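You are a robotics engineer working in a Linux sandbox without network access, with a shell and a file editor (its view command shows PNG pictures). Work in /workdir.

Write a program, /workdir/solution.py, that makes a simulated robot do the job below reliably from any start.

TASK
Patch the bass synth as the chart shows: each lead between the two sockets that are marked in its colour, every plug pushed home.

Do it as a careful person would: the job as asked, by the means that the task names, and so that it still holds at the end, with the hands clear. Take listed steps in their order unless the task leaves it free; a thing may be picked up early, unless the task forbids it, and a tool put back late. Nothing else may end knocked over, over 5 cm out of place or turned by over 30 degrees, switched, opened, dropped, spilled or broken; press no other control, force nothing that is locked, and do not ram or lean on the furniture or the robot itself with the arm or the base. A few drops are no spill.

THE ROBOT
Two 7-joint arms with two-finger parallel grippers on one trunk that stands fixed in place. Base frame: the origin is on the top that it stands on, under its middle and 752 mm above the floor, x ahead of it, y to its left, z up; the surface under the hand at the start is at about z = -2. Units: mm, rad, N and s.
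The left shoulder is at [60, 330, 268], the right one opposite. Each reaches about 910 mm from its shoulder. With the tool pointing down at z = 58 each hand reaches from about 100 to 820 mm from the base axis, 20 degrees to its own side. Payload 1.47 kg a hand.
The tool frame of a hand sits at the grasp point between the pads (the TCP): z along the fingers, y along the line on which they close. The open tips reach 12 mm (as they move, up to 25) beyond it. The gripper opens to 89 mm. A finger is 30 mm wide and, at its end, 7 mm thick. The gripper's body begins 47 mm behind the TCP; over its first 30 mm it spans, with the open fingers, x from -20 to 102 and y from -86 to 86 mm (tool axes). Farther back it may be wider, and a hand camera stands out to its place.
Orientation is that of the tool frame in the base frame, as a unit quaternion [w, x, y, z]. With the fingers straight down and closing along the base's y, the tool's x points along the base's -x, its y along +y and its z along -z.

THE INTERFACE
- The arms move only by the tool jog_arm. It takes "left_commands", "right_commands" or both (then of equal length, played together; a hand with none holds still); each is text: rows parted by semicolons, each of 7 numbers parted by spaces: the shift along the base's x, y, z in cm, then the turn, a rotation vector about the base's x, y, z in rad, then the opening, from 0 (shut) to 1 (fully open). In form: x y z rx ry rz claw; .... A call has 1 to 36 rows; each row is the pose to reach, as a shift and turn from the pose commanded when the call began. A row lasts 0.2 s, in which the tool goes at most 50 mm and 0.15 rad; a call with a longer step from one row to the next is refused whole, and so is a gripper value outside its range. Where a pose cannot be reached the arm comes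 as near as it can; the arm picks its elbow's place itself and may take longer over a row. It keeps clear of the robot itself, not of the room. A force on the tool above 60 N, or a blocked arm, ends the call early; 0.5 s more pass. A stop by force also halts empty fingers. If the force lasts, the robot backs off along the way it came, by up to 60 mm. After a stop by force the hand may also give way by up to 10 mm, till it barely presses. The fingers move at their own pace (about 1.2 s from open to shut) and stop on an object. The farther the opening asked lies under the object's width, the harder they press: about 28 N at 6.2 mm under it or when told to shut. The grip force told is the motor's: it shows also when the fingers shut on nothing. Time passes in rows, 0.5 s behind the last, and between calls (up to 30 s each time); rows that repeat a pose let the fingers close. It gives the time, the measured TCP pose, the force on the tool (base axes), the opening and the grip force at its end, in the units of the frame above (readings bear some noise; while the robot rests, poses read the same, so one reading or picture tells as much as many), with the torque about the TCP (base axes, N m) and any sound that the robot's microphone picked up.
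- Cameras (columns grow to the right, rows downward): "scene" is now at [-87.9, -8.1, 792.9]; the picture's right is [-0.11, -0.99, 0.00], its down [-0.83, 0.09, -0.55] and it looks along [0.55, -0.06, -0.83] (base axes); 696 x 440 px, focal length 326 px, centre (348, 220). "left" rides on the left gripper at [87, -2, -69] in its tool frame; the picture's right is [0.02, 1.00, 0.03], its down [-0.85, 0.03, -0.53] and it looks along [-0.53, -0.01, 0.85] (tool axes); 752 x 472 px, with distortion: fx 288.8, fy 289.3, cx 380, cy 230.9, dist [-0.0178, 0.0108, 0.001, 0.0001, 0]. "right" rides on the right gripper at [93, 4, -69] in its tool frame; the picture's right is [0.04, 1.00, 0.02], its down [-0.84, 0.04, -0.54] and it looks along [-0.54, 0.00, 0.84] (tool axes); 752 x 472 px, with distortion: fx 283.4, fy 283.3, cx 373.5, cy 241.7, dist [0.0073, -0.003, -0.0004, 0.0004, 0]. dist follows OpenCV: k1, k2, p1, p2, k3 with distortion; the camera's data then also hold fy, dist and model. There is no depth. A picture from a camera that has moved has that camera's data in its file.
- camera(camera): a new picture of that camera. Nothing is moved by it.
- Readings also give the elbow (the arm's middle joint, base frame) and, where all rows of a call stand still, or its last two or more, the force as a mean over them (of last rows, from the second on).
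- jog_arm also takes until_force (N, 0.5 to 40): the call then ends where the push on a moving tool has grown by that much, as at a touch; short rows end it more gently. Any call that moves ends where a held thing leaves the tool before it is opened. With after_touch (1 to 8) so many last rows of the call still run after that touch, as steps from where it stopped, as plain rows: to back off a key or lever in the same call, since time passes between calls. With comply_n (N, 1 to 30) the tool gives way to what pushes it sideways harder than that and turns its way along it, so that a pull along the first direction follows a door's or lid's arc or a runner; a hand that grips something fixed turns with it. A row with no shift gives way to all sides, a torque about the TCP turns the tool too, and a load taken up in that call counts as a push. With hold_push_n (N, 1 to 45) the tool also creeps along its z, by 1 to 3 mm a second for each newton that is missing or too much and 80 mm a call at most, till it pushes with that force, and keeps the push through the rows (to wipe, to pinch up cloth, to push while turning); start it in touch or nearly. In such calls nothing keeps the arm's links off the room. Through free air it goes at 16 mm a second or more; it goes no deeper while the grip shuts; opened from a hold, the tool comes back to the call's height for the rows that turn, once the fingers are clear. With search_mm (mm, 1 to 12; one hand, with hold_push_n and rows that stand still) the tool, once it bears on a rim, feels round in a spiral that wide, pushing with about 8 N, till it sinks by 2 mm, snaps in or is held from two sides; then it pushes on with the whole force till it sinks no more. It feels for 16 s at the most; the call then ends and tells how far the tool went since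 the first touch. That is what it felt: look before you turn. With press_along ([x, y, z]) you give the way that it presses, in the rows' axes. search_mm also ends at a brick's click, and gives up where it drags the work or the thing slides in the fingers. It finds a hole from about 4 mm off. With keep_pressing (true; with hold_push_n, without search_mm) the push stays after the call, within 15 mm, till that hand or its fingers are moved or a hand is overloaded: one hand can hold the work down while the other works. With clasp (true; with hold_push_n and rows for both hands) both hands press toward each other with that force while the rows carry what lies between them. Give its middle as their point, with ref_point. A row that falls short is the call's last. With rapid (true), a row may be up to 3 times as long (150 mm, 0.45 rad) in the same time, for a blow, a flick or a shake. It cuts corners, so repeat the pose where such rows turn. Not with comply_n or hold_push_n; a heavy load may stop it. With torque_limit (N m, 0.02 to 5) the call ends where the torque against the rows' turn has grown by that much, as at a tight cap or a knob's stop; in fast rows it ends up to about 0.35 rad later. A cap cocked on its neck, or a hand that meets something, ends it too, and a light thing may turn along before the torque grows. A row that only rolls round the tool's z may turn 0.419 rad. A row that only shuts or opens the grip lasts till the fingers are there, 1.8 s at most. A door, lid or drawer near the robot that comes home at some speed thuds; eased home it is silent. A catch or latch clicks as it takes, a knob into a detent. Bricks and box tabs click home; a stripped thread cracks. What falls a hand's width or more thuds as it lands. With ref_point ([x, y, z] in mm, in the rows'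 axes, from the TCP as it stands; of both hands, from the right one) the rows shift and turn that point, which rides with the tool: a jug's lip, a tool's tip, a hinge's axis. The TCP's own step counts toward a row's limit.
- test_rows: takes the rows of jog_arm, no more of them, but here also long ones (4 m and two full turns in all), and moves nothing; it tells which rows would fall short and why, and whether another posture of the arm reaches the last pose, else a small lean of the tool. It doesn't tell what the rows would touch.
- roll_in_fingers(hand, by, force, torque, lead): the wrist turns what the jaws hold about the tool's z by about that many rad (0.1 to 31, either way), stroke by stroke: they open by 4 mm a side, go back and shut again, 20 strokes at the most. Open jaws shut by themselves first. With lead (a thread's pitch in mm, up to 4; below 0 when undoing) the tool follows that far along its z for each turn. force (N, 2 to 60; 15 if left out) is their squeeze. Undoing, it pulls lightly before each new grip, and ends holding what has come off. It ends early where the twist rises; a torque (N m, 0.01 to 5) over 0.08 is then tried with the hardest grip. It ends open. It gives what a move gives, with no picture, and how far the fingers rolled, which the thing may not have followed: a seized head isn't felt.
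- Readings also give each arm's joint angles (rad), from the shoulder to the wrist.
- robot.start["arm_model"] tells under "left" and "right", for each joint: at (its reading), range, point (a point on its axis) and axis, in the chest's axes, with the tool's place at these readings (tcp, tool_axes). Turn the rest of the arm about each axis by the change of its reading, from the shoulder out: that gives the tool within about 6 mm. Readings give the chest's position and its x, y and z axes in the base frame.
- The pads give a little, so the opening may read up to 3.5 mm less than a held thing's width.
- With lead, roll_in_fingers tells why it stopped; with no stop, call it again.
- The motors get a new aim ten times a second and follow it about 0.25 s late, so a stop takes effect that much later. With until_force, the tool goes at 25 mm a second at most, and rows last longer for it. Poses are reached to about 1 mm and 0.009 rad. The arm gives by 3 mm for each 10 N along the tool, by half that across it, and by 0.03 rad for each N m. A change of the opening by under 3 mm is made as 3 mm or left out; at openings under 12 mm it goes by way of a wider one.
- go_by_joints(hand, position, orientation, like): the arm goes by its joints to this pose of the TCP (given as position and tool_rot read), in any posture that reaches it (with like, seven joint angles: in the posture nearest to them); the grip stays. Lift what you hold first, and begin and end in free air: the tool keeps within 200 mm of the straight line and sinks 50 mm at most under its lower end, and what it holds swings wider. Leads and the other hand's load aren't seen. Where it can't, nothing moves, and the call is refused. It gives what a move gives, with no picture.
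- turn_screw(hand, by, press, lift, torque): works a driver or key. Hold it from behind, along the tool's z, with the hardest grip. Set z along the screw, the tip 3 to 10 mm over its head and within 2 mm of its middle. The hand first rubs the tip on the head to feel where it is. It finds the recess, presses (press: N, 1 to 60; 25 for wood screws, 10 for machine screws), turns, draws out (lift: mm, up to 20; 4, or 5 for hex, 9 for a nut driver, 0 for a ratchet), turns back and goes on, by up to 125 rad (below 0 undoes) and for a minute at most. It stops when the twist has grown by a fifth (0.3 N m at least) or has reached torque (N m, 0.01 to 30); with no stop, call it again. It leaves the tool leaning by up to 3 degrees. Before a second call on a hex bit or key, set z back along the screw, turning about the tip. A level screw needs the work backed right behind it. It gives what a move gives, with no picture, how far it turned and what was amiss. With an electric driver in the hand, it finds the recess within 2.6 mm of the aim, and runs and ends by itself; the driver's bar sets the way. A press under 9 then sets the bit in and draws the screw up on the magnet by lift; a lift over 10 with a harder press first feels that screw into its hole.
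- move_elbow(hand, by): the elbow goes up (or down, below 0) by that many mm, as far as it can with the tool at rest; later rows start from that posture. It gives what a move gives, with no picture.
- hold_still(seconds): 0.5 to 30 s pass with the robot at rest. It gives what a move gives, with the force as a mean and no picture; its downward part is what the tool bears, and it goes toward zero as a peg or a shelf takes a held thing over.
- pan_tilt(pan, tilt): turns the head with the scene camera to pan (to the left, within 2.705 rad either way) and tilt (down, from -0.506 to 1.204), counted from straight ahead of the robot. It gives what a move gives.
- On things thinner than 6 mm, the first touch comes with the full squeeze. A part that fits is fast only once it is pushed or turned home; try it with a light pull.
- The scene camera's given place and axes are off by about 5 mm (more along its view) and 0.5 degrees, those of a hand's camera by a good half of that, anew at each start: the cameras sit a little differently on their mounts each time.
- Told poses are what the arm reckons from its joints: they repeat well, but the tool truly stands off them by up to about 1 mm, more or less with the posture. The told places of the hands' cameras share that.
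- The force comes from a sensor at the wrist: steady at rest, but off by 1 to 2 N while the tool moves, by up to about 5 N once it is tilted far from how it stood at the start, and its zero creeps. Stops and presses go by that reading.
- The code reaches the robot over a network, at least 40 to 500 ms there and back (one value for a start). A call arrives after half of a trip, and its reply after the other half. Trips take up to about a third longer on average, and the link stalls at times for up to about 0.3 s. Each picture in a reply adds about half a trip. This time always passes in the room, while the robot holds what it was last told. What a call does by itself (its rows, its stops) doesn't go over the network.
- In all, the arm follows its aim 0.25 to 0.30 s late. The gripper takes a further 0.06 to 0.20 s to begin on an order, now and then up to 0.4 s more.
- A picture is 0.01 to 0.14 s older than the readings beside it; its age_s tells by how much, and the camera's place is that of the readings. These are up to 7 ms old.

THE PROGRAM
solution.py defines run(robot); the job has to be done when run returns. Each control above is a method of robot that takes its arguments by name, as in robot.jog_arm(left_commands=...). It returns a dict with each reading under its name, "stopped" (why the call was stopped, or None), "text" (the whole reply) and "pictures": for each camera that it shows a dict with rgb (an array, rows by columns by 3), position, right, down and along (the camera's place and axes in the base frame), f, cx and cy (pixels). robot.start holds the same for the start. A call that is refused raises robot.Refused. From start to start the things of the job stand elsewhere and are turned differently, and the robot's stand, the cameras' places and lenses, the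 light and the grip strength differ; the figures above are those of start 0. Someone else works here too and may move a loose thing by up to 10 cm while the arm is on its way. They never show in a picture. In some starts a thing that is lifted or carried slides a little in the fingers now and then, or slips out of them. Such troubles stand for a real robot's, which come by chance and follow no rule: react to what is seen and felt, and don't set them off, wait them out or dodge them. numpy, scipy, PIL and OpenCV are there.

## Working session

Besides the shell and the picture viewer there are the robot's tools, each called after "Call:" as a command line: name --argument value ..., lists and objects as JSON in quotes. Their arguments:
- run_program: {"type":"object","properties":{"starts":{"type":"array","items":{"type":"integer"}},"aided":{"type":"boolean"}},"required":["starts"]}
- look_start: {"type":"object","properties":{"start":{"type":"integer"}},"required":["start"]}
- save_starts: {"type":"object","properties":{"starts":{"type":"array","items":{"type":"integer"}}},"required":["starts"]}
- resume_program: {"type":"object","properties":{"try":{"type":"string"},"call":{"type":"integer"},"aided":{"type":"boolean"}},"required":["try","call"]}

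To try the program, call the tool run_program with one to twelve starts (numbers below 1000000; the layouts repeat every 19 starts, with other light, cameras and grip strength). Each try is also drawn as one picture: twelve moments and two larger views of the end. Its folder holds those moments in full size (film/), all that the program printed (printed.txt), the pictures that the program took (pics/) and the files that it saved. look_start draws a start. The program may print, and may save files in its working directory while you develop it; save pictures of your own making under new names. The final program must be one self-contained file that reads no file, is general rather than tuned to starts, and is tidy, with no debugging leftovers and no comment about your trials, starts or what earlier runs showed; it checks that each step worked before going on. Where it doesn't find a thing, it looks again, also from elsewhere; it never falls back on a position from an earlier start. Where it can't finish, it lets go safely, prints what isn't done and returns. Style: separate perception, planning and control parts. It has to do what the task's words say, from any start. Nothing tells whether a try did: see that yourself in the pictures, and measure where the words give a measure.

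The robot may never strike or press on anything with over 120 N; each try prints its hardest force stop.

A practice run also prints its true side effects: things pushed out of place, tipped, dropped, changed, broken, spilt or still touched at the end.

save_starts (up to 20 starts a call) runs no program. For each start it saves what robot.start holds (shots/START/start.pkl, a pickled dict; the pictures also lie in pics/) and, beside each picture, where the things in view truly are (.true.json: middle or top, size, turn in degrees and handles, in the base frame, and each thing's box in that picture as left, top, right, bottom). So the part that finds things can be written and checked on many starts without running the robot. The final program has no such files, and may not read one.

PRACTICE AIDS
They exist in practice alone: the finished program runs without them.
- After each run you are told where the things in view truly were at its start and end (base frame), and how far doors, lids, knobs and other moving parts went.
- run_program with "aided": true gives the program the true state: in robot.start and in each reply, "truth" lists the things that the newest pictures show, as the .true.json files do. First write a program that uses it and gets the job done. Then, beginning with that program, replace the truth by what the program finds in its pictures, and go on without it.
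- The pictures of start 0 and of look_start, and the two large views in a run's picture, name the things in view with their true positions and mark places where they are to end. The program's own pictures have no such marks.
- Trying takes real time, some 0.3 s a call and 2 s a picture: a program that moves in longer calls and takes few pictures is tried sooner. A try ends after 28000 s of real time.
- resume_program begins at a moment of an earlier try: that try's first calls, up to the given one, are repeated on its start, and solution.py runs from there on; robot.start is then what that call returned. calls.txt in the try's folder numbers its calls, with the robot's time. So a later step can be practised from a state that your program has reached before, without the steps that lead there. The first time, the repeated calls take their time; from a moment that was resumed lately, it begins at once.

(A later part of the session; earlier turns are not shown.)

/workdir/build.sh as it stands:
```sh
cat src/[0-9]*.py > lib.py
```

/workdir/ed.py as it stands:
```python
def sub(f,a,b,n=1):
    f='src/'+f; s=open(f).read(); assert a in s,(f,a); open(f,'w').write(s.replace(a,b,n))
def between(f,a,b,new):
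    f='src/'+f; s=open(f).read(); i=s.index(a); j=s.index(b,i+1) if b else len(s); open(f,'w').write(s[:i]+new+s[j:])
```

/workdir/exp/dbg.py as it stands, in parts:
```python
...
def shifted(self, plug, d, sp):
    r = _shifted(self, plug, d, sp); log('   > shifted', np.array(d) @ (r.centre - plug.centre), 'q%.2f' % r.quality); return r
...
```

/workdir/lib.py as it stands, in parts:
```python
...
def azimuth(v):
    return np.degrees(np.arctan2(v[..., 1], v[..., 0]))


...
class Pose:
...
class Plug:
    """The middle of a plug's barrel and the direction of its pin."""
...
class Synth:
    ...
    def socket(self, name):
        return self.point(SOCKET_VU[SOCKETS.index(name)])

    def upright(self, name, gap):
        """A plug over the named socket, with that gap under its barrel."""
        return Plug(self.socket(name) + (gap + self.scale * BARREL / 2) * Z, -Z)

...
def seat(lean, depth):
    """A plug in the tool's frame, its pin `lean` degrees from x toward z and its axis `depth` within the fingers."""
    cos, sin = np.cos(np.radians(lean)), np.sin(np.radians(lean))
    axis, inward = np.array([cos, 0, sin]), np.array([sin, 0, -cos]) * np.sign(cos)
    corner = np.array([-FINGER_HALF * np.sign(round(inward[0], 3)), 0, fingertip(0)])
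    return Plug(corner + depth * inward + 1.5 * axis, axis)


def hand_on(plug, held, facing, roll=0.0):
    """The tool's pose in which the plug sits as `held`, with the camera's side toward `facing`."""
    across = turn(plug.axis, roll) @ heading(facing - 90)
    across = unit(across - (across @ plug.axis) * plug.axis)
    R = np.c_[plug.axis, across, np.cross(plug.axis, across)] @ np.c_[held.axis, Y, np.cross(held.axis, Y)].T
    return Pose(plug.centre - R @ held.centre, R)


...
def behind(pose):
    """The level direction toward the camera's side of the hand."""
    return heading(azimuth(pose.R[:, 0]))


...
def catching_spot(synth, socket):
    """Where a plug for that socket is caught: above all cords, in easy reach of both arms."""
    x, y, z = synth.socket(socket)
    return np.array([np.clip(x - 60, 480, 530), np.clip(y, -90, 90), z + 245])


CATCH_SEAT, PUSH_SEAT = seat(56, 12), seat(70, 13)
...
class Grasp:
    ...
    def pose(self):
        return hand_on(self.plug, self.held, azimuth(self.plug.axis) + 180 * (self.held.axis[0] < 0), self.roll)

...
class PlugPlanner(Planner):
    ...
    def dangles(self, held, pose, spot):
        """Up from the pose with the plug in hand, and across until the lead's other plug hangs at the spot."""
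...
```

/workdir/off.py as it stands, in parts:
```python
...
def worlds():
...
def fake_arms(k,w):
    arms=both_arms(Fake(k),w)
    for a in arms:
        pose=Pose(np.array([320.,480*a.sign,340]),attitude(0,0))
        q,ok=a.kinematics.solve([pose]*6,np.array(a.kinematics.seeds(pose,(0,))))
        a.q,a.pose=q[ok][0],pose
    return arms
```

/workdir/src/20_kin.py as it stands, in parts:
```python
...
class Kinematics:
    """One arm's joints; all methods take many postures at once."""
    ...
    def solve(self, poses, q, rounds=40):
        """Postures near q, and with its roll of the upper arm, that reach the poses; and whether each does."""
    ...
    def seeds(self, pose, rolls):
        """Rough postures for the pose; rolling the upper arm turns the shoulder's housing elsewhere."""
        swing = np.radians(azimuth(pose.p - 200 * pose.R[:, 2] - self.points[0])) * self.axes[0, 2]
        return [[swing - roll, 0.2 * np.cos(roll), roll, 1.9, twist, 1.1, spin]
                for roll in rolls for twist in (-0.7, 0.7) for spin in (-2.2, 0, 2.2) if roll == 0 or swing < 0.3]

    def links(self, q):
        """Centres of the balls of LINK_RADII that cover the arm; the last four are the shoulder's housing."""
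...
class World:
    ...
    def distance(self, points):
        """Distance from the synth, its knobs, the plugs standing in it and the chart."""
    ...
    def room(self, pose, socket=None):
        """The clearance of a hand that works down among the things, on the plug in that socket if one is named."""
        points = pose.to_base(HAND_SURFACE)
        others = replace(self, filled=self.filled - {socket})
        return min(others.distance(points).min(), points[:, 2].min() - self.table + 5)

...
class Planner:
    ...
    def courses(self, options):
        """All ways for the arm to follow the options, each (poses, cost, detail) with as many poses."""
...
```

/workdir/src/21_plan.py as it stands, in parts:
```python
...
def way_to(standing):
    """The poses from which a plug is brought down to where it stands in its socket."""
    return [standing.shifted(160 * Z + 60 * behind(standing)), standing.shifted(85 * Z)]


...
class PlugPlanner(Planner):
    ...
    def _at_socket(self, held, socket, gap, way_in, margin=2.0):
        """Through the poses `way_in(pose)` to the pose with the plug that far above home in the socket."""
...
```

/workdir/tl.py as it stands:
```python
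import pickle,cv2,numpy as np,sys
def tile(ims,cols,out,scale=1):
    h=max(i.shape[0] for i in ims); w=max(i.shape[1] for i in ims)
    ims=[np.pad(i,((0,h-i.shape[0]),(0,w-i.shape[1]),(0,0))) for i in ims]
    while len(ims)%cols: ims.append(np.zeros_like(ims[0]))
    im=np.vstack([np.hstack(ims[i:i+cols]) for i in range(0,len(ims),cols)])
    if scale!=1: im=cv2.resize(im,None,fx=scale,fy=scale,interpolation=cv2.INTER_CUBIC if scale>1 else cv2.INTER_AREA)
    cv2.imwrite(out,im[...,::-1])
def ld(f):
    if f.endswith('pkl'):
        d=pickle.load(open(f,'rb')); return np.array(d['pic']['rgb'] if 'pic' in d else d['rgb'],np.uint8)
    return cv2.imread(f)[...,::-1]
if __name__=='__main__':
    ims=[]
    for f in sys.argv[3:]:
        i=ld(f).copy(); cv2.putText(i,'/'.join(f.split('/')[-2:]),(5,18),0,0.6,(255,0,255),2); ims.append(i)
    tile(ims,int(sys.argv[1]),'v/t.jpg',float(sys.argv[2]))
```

```bash
cd /workdir && cat > t9.py <<'E'
from off import *
W=worlds(); print(sorted(W))
w=W[0]; arms=fake_arms(0,w)
for a in arms:
  for spot in ([480,-90*a.sign,305],[480,90*a.sign,305],[560,-270*a.sign,90],[440,200*a.sign,90]):
    out=[]
    for f in range(130,241,10):
        p=hand_on(Plug(np.array(spot,float),-Z),CATCH_SEAT,f)
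        if spot[2]>200: p=p.shifted(110*behind(p)+80*Z)
        cs=a.planner.courses([([p],0,None)])
        out.append('%d:'%f+('/'.join('%.1f(%.1f)'%(c.cost,c.first[6]) for c in sorted(cs,key=lambda c:c.cost)[:1]) or '-'))
        if f==180 and cs: q=min(cs,key=lambda c:c.cost).first
    print(a.side,spot,*out,q)
print(a.kinematics.low,a.kinematics.high)
E
python3 t9.py
```

```text
[0, 1, 2, 3, 4, 5, 7, 8, 9, 10, 11, 14]
left [480, -90, 305] 130:0.9(2.8) 140:0.9(-2.8) 150:0.0(-2.6) 160:0.0(-2.3) 170:0.0(-2.0) 180:0.0(-1.8) 190:0.0(-1.7) 200:0.0(-1.5) 210:0.0(-1.4) 220:- 230:- 240:- [ 1.2 -0.1  0.   1.8 -0.6  1.2 -1.8]
left [480, 90, 305] 130:0.0(2.4) 140:0.1(2.6) 150:1.0(2.7) 160:0.2(-2.6) 170:0.0(-2.4) 180:0.0(-2.1) 190:0.0(-1.8) 200:0.0(-1.6) 210:0.0(-1.5) 220:0.0(-1.4) 230:0.0(-1.2) 240:0.0(-1.1) [ 0.9 -0.6  0.   2.3 -0.5  1.2 -2.1]
left [560, -270, 90] 130:1.7(-2.8) 140:0.8(-2.6) 150:0.8(-2.3) 160:0.9(-2.1) 170:1.2(-1.9) 180:- 190:- 200:- 210:- 220:- 230:- 240:- [ 0.9 -0.6  0.   2.3 -0.5  1.2 -2.1]
left [440, 200, 90] 130:0.0(1.3) 140:0.0(1.3) 150:0.0(1.2) 160:0.4(0.5) 170:0.0(-1.1) 180:0.0(-1.3) 190:0.0(-1.3) 200:0.0(-1.2) 210:0.0(-1.1) 220:0.0(-1.1) 230:0.0(-1.0) 240:0.0(-0.9) [ 0.2 -0.2  0.   2.7 -1.7  0.1 -1.3]
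right [480, 90, 305] 130:- 140:- 150:0.0(-1.4) 160:0.0(-1.5) 170:0.0(-1.7) 180:0.0(-1.8) 190:0.0(-2.0) 200:0.0(-2.3) 210:0.0(-2.6) 220:0.9(-2.8) 230:0.9(2.8) 240:0.0(2.6) [ 1.2 -0.1  0.   1.8 -0.6  1.2 -1.8]
right [480, -90, 305] 130:0.0(-1.2) 140:0.0(-1.4) 150:0.0(-1.5) 160:0.0(-1.6) 170:0.0(-1.8) 180:0.0(-2.1) 190:0.0(-2.4) 200:0.2(-2.6) 210:1.0(2.7) 220:0.1(2.6) 230:0.0(2.4) 240:0.0(2.1) [ 0.9 -0.6  0.   2.3 -0.5  1.2 -2.1]
right [560, 270, 90] 130:- 140:- 150:- 160:- 170:- 180:1.0(-1.8) 190:0.6(-1.9) 200:0.4(-2.1) 210:0.3(-2.3) 220:0.3(-2.6) 230:1.1(2.8) 240:0.3(2.6) [ 1.   1.  -0.   1.  -0.6  0.9 -1.8]
right [440, -200, 90] 130:0.0(-1.0) 140:0.1(-1.1) 150:0.5(-1.1) 160:0.8(-1.2) 170:0.6(-1.3) 180:0.4(-1.3) 190:0.3(-1.1) 200:0.4(0.5) 210:0.3(-2.5) 220:0.9(1.3) 230:0.3(1.3) 240:0.0(1.2) [ 0.2 -0.2  0.   2.7 -1.7  0.1 -1.3]
[-3.1 -2.  -3.1 -0.1 -3.1 -1.7 -3.1] [3.1 2.1 3.1 3.2 3.1 3.1 3.1]
```

```bash
cd /workdir && cat > t9.py <<'E'
from off import *
W=worlds()
for k,so,side in ((0,(1,5),0),(0,(1,1),0),(0,(1,2),1),(8,(1,5),0),(11,(1,6),0)):
    w=W[k]; arms=fake_arms(k,w); A=arms[side]; B=A.other
    spot=catching_spot(w.synth,so); h=seat(60,6)
    d=min(A.planner.dangles(h,Pose(np.array([500,200*A.sign,200.]),np.eye(3)),spot),key=lambda c:c.cost); A.q,A.pose=d.last,d.poses[-1]
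    print(k,so,spot,'A',A.pose.p,A.q)
    for aside in (-20,20,0):
        p=hand_on(Plug(spot,-Z),CATCH_SEAT,180+B.sign*aside)
        if aside: p=p.shifted(110*behind(p)+80*Z)
        q,ok=B.kinematics.solve([p]*6,np.array(B.kinematics.seeds(p,(0,)))); q=q[ok][:1]
        L=B.kinematics.links(q)[0]
        do=A.distance(L)-20-Kinematics.LINK_RADII; dw=w.distance(L)-Kinematics.LINK_RADII
        print('  ',aside,q,'other',do.min().round(),do.argmin(),'world',dw.min().round(),dw.argmin())
E
python3 t9.py
```

```text
0 (1, 5) [500.   11.4 304.7] A [529.6 -40.  711.4] [ 0.5  0.1 -0.   1.   0.5  1.1 -0.5]
   -20 [[ 0.9 -0.5 -0.   2.3 -0.4  0.9 -2.5]] other 142.0 19 world 150.0 28
   20 [[ 1.1 -0.   0.   1.7 -0.6  1.4 -1.6]] other 20.0 19 world 151.0 0
   0 [[ 0.8 -0.1  0.   2.  -0.6  0.8 -2. ]] other 128.0 19 world 146.0 28
0 (1, 1) [494.5 -90.  304.7] A [ 515.7 -126.7  718. ] [ 0.7  0.1  0.   1.2  0.6  0.6 -0.6]
   -20 [[ 0.8 -0.8 -0.1  2.4 -0.3  1.  -2.7]] other 134.0 19 world 146.0 28
   20 [[ 1.  -0.3  0.   2.  -0.6  1.4 -1.7]] other 15.0 19 world 159.0 28
   0 [[ 0.6 -0.3 -0.   2.3 -0.5  0.7 -2.2]] other 98.0 19 world 134.0 28
0 (1, 2) [495.9 -90.  304.7] A [525.5 -38.6 711.4] [ 0.3 -0.   0.   1.1  0.7  1.2 -0.7]
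   -20 [[ 1.  -0.3 -0.   2.1 -0.4  0.9 -2.3]] other 142.0 19 world 127.0 28
   20 [[ 1.2  0.2 -0.   1.4 -0.6  1.5 -1.6]] other 4.0 19 world 107.0 0
   0 [[ 0.9  0.1  0.   1.8 -0.6  0.9 -1.9]] other 128.0 19 world 121.0 0
8 (1, 5) [480.   90.  304.1] A [529.6  61.3 700.5] [ 0.5 -0.2  0.   1.4  0.   0.9 -0. ]
   -20 [[ 1.  -0.3  0.   2.1 -0.4  1.  -2.3]] other 96.0 19 world 139.0 28
   20 [[ 1.2  0.2 -0.   1.4 -0.6  1.5 -1.5]] other -10.0 19 world 120.0 0
   0 [[ 1.   0.1  0.   1.8 -0.6  0.9 -1.9]] other 97.0 19 world 133.0 28
11 (1, 6) [480.  -60.4 295.6] A [ 507.5 -108.1  679.8] [ 0.7  0.1 -0.   1.1  0.4  0.9 -0.4]
   -20 [[ 0.8 -0.8 -0.   2.4 -0.3  0.9 -2.6]] other 129.0 19 world 71.0 28
   20 [[ 1.1 -0.3  0.   2.  -0.6  1.4 -1.6]] other 33.0 19 world 93.0 28
   0 [[ 0.7 -0.3 -0.   2.3 -0.6  0.8 -2.1]] other 109.0 19 world 67.0 28
```

```bash
cd /workdir && cat > e.py <<'E'
from ed import *
between('21_plan.py','            near, far, catch =','\n        return self._at_socket(CATCH_SEAT','''            turned, catch = (hand_on(Plug(spot, -Z), CATCH_SEAT, azimuth(behind(pose)) - self.sign * aside)
                             for aside in (15, 0))
            views = [view.shifted(110 * behind(view) + 70 * Z + self.sign * aside * view.R[:, 1])
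                     for view, aside in ((turned, 40), (catch, -30))]
            return views + [catch] + way_to(pose)
''')
E
python3 e.py; (python3 t4.py 0 2 8 3 4 5 > /tmp/a.txt 2>&1 &  python3 t4.py 11 1 7 9 10 14 > /tmp/b.txt 2>&1; wait); cat /tmp/a.txt /tmp/b.txt | grep -v "^[0-9]* . g [01]\..* d [01]\.[^ ]* c [01]\.[^ ]* 1[6-9]. e 0\.[^ ]* B 0\../d0[^ ]* A 0\../d[12][^ ]* 1[78].$"
```

```text
2 y g 4.0/d1.2/0 180 d 0.3/d1.7/0 c 0.4/d2.0/0 174 SWAP 0.1/d1.0/0 0.0/d1.5/0 d 0.0/d0.0/0 c 0.5/d2.1/0 180 e 0.0/d0.7/0 B 0.0/d0.4/0 A 0.0/d1.8/1 180
2 b g 0.9/d1.7/0 60 d 0.5/d1.5/0 c 1.1/d2.0/0 180 e 0.4/d0.4/0 B 1.1/d0.4/0 A 0.8/d2.2/1 180
2 r g 4.0/d1.0/0 180 d 0.2/d2.1/0 c 0.9/d1.9/0 180 SWAP 0.2/d1.1/0 0.0/d1.4/0 d 0.0/d0.1/0 c 1.1/d2.0/0 180 e 0.0/d0.8/0 B 0.8/d0.3/0 A 0.8/d1.9/1 180
8 p g 1.9/d4.1/0L 60 d 0.8/d2.7/0 c 2.9/d2.0/0 192 e 1.0/d1.3/0 B 0.5/d0.3/0 A 0.0/d2.1/1 180
8 g g 0.9/d2.4/0 60 d 0.4/d1.6/0 c 0.7/d3.3/2 180 e 0.0/d0.6/0 B 0.3/d1.0/0 A 0.5/d1.8/2 180
8 o g 1.6/d3.8/0L 60 d 1.2/d1.5/0 c 2.5/d2.0/0 192 e 1.1/d0.6/0 B 1.0/d0.7/0 A 0.4/d3.6/1 186
8 b g 2.0/d1.9/0 60 d 1.2/d2.4/1 c 2.0/d2.0/0 186 e 1.3/d0.8/0 B 1.8/d0.9/0 A 1.5/d2.2/0 180
3 y g 2.3/d2.3/0 56 d 0.3/d2.1/0 c 0.0/d2.0/0 180 e 0.0/d0.6/0 B 0.0/d0.2/0 A 0.1/d1.8/0 180
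3 p g 0.0/d1.9/0 60 d 0.1/d1.3/0 c 0.4/d2.0/0 180 e 0.0/d0.8/0 B 0.1/d0.4/0 A 1.0/d1.7/1 156
3 g g 2.3/d2.9/0 56 d 0.3/d3.1/0 c 0.1/d2.0/0 180 e 0.0/d0.7/0 B 0.0/d0.2/0 A 0.1/d2.0/1 180
4 y g 6.0/d1.3/0 150 d 0.3/d1.7/0 c 0.2/d2.1/0 180 SWAP 0.2/d1.4/0 0.0/d1.6/0 d 0.0/d0.1/0 c 0.7/d2.0/0 186 e 0.0/d0.9/0 B 0.0/d0.2/0 A 0.0/d2.1/1 180
4 g g 2.1/d2.9/0 56 d 0.4/d2.1/0 c 0.5/d2.0/0 186 e 0.0/d0.7/0 B 0.1/d0.5/0 A 0.0/d2.2/1 180
4 b g 1.3/d3.8/0 60 d 1.0/d1.8/0 c 0.3/d2.0/0 180 e 1.6/d0.4/0 B 0.4/d0.5/0 A 0.0/d3.7/0 180
11 y g 2.1/d3.1/0 60 d 0.2/d3.2/0 c 0.0/d2.1/0 180 e 0.0/d0.7/0 B 0.0/d0.4/0 A 0.3/d1.8/0 174
11 p g 0.2/d2.1/0 60 d 0.1/d1.0/0 c 4.1/d1.7/0 270 e 0.5/d0.9/0 B 0.9/d1.9/0 A 0.0/d2.2/1 180
11 g g 1.5/d2.9/0 60 d 0.7/d3.0/0 c 0.0/d2.1/0 180 e 0.0/d0.7/0 B 0.0/d0.2/0 A 1.0/d1.8/0 180
11 b g 0.8/d2.0/0 60 d 0.1/d1.4/0 c FAIL 0
11 r g 1.8/d3.2/0 60 d 0.6/d3.1/0 c 0.9/d2.1/0 180 e 0.0/d0.7/0 B 0.9/d0.3/0 A 1.7/d1.9/0 180
1 o g 1.2/d4.0/0 60 d 1.0/d1.6/0 c 0.7/d2.0/0 186 e 1.6/d0.4/0 B 0.3/d0.2/0 A 0.1/d3.7/0 180
1 b g 1.4/d3.9/0 60 d 1.2/d1.6/0 c 0.7/d2.0/0 186 e 1.7/d0.4/0 B 0.3/d0.4/0 A 0.4/d3.8/0 180
7 p g 0.0/d1.9/0 60 d 0.1/d1.1/0 c 1.2/d2.0/0 186 e 0.6/d0.8/0 B 0.1/d0.6/0 A FAIL 26
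10 p g 0.0/d1.9/0 60 d 0.1/d1.3/0 c 0.9/d2.0/0 168 e 0.0/d0.9/0 B 0.1/d0.5/0 A FAIL 31
10 g g 2.1/d3.1/0 56 d 0.6/d3.1/0 c 0.3/d1.9/0 180 e 0.0/d0.7/0 B 0.0/d0.2/0 A 0.1/d2.0/1 180
14 y g 3.5/d2.5/0 56 d 0.1/d2.0/0 c 0.3/d2.1/0 180 e 0.0/d0.8/0 B 0.0/d0.3/0 A 0.0/d1.6/1 180
```

```bash
cd /workdir && cat > t9.py <<'E'
from off import *
W=worlds()
for k,so,side,fl in ((11,(1,6),1,[(1,5),(0,4),(1,4)]),(11,(1,1),1,[(1,0),(1,2)]),(11,(0,0),1,[(1,0),(0,1),(1,1)]),(8,(0,5),0,[(1,5),(1,6),(0,4)])):
    w=W[k]; w.filled=set(fl); arms=fake_arms(k,w); B=arms[side]
    spot=catching_spot(w.synth,so); print(k,so,w.scale,w.synth.socket(so),spot)
    for aside in (-36,-24,-12,0,12,24):
        f=w.synth.yaw+180+B.sign*aside
        p=hand_on(w.synth.upright(so,12),CATCH_SEAT,f); pu=hand_on(w.synth.upright(so,0),PUSH_SEAT,f)
        o=[]
        P=[hand_on(Plug(spot,-Z),CATCH_SEAT,f)]+way_to(p)+[p,pu]
        q,ok=B.kinematics.solve([P[0]]*6,np.array(B.kinematics.seeds(P[0],(0,)))); q=q[ok][:1]
        for x in P:
            q,ok=B.kinematics.solve([x],q); o.append(str(q[0,3:])+('' if ok[0] else '!'))
        print('  ',aside,'%.1f %.1f'%(w.room(p,so),w.room(pu,so)),*o)
E
python3 t9.py
```

```text
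11 (1, 6) 0.9360033610145309 [520.4 -60.4  50.6] [480.  -60.4 295.6]
   -36 -1.8 -1.8 [ 2.4 -0.4  0.5 -2.7] [ 2.6 -0.5  0.4 -2.7] [ 2.5 -0.4  0.1 -2.8] [ 2.5 -0.4 -0.2 -2.6] [ 2.3 -0.1  0.2 -2.9]!
   -24 2.3 2.1 [ 2.4 -0.4  0.6 -2.5] [ 2.5 -0.5  0.4 -2.4] [ 2.4 -0.8  0.2 -2.1] [ 2.3 -1.5  0.1 -1.4] [ 2.3 -0.4  0.3 -2.5]
   -12 4.8 4.5 [ 2.3 -0.5  0.7 -2.1] [ 2.4 -0.7  0.6 -2. ] [ 2.4 -0.9  0.4 -1.8] [ 2.3 -1.3  0.3 -1.4] [ 2.3 -0.5  0.3 -2.2]
   0 5.7 5.4 [ 2.2 -0.6  0.9 -1.9] [ 2.3 -0.7  0.8 -1.7] [ 2.3 -0.9  0.6 -1.6] [ 2.3 -1.2  0.4 -1.3] [ 2.2 -0.6  0.4 -1.9]
   12 6.2 5.5 [ 2.1 -0.6  1.  -1.7] [ 2.2 -0.7  1.  -1.5] [ 2.2 -0.8  0.7 -1.4] [ 2.2 -1.   0.6 -1.2] [ 2.2 -0.6  0.6 -1.7]
   24 8.2 4.6 [ 2.  -0.6  1.2 -1.5] [ 2.  -0.7  1.1 -1.3] [ 2.1 -0.8  0.9 -1.3] [ 2.1 -0.9  0.8 -1.1] [ 2.1 -0.5  0.7 -1.5]
11 (1, 1) 0.9360033610145309 [ 487.6 -244.7   50.6] [480.  -90.  295.6]
   -36 -1.8 -1.8 [ 2.4 -0.5  0.6 -2.7] [ 2.8 -1.1  0.9 -2.8] [ 2.7 -1.2  0.3 -2.7] [ 2.8 -0.7 -0.3 -2.9]! [ 2.6 -1.1  0.4 -2.6]
   -24 2.3 2.1 [ 2.4 -0.3  0.6 -2.6] [ 2.9 -0.6  0.6 -2.8] [ 2.8 -0.7  0.1 -2.7] [ 2.9 -0.3 -0.3 -2.9]! [ 2.7 -0.1  0.1 -2.9]!
   -12 4.8 4.5 [ 2.4 -0.5  0.7 -2.2] [ 2.9 -0.4  0.5 -2.6] [ 2.8 -0.7  0.1 -2.4] [ 2.8 -0.6 -0.3 -2.4] [ 2.6 -0.7  0.2 -2.4]
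   0 5.7 5.4 [ 2.3 -0.6  0.9 -1.9] [ 2.8 -0.6  0.6 -2.2] [ 2.7 -0.9  0.3 -2. ] [ 2.6 -1.7  0.2 -1.2] [ 2.6 -0.6  0.2 -2.2]
   12 4.8 4.5 [ 2.2 -0.6  1.  -1.7] [ 2.7 -0.7  0.8 -1.8] [ 2.7 -0.9  0.5 -1.7] [ 2.6 -1.4  0.3 -1.2] [ 2.6 -0.7  0.3 -1.9]
   24 2.3 2.1 [ 2.1 -0.6  1.2 -1.5] [ 2.5 -0.7  0.9 -1.6] [ 2.6 -0.9  0.6 -1.5] [ 2.6 -1.2  0.5 -1.1] [ 2.5 -0.7  0.4 -1.7]
11 (0, 0) 0.9360033610145309 [ 427.5 -272.1   50.6] [480.  -90.  295.6]
   -36 8.0 3.8 [ 2.4 -0.5  0.6 -2.7] [ 2.9 -1.1  1.3 -2.8] [ 2.9 -1.4  0.9 -2.7] [ 2.9 -1.8  0.5 -2.4] [ 2.8 -1.4  0.7 -2.6]
   -24 8.2 4.6 [ 2.4 -0.3  0.6 -2.6] [ 3.  -0.7  0.9 -2.8] [ 3.  -0.9  0.3 -2.6] [ 3.  -0.4 -0.4 -2.9]! [ 2.9 -0.5  0.1 -2.9]!
   -12 6.2 5.5 [ 2.4 -0.5  0.7 -2.2] [ 3.  -0.4  0.8 -2.6] [ 3.  -0.7  0.2 -2.5] [ 3.  -0.1 -0.3 -2.9]! [ 2.9 -0.1  0.1 -2.9]
   0 5.7 5.4 [ 2.3 -0.6  0.9 -1.9] [ 2.9 -0.5  0.8 -2.2] [ 2.9 -0.8  0.3 -2.1] [ 2.8 -1.8  0.2 -1.1] [ 2.9 -0.7  0.2 -2.2]
   12 4.8 4.5 [ 2.2 -0.6  1.  -1.7] [ 2.8 -0.6  1.  -1.9] [ 2.9 -0.9  0.5 -1.8] [ 2.8 -1.5  0.3 -1.2] [ 2.8 -0.7  0.3 -1.9]
   24 2.3 2.1 [ 2.1 -0.6  1.2 -1.5] [ 2.7 -0.7  1.1 -1.6] [ 2.8 -0.9  0.7 -1.5] [ 2.8 -1.3  0.5 -1.1] [ 2.8 -0.7  0.4 -1.7]
8 (0, 5) 0.9672157497133386 [472.8 228.7  59.1] [480.   90.  304.1]
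   -36 9.6 8.9 [ 2.3 -1.1  1.1 -2.7] [ 2.6 -1.2  1.4 -2.9]! [ 2.6 -1.5  1.2 -2.9] [ 2.7 -1.7  0.8 -2.9] [ 2.5 -1.5  1.1 -2.8]
   -24 10.0 8.4 [ 2.4 -0.6  0.6 -2.7] [ 2.7 -1.2  1.3 -2.7] [ 2.7 -1.6  1.2 -2.6] [ 2.7 -1.9  1.1 -2.6] [ 2.6 -1.6  1.2 -2.6]
   -12 7.2 6.5 [ 2.4 -0.4  0.6 -2.7] [ 2.8 -0.8  0.7 -2.8] [ 2.8 -0.9  0.2 -2.7] [ 2.9 -0.5 -0.3 -2.9] [ 2.7 -0.5  0.2 -2.9]!
   0 6.7 6.4 [ 2.4 -0.4  0.7 -2.4] [ 2.9 -0.4  0.6 -2.7] [ 2.8 -0.6  0.2 -2.6] [ 2.9 -0.  -0.3 -2.9]! [ 2.7 -0.   0.1 -2.9]!
   12 5.7 5.5 [ 2.3 -0.6  0.8 -2.1] [ 2.8 -0.5  0.7 -2.3] [ 2.8 -0.8  0.3 -2.2] [ 2.7 -1.7  0.1 -1.2] [ 2.7 -0.5  0.2 -2.4]
   24 3.1 2.9 [ 2.2 -0.6  1.  -1.8] [ 2.7 -0.6  0.8 -2. ] [ 2.7 -0.9  0.4 -1.8] [ 2.7 -1.5  0.3 -1.2] [ 2.6 -0.6  0.3 -2. ]
```

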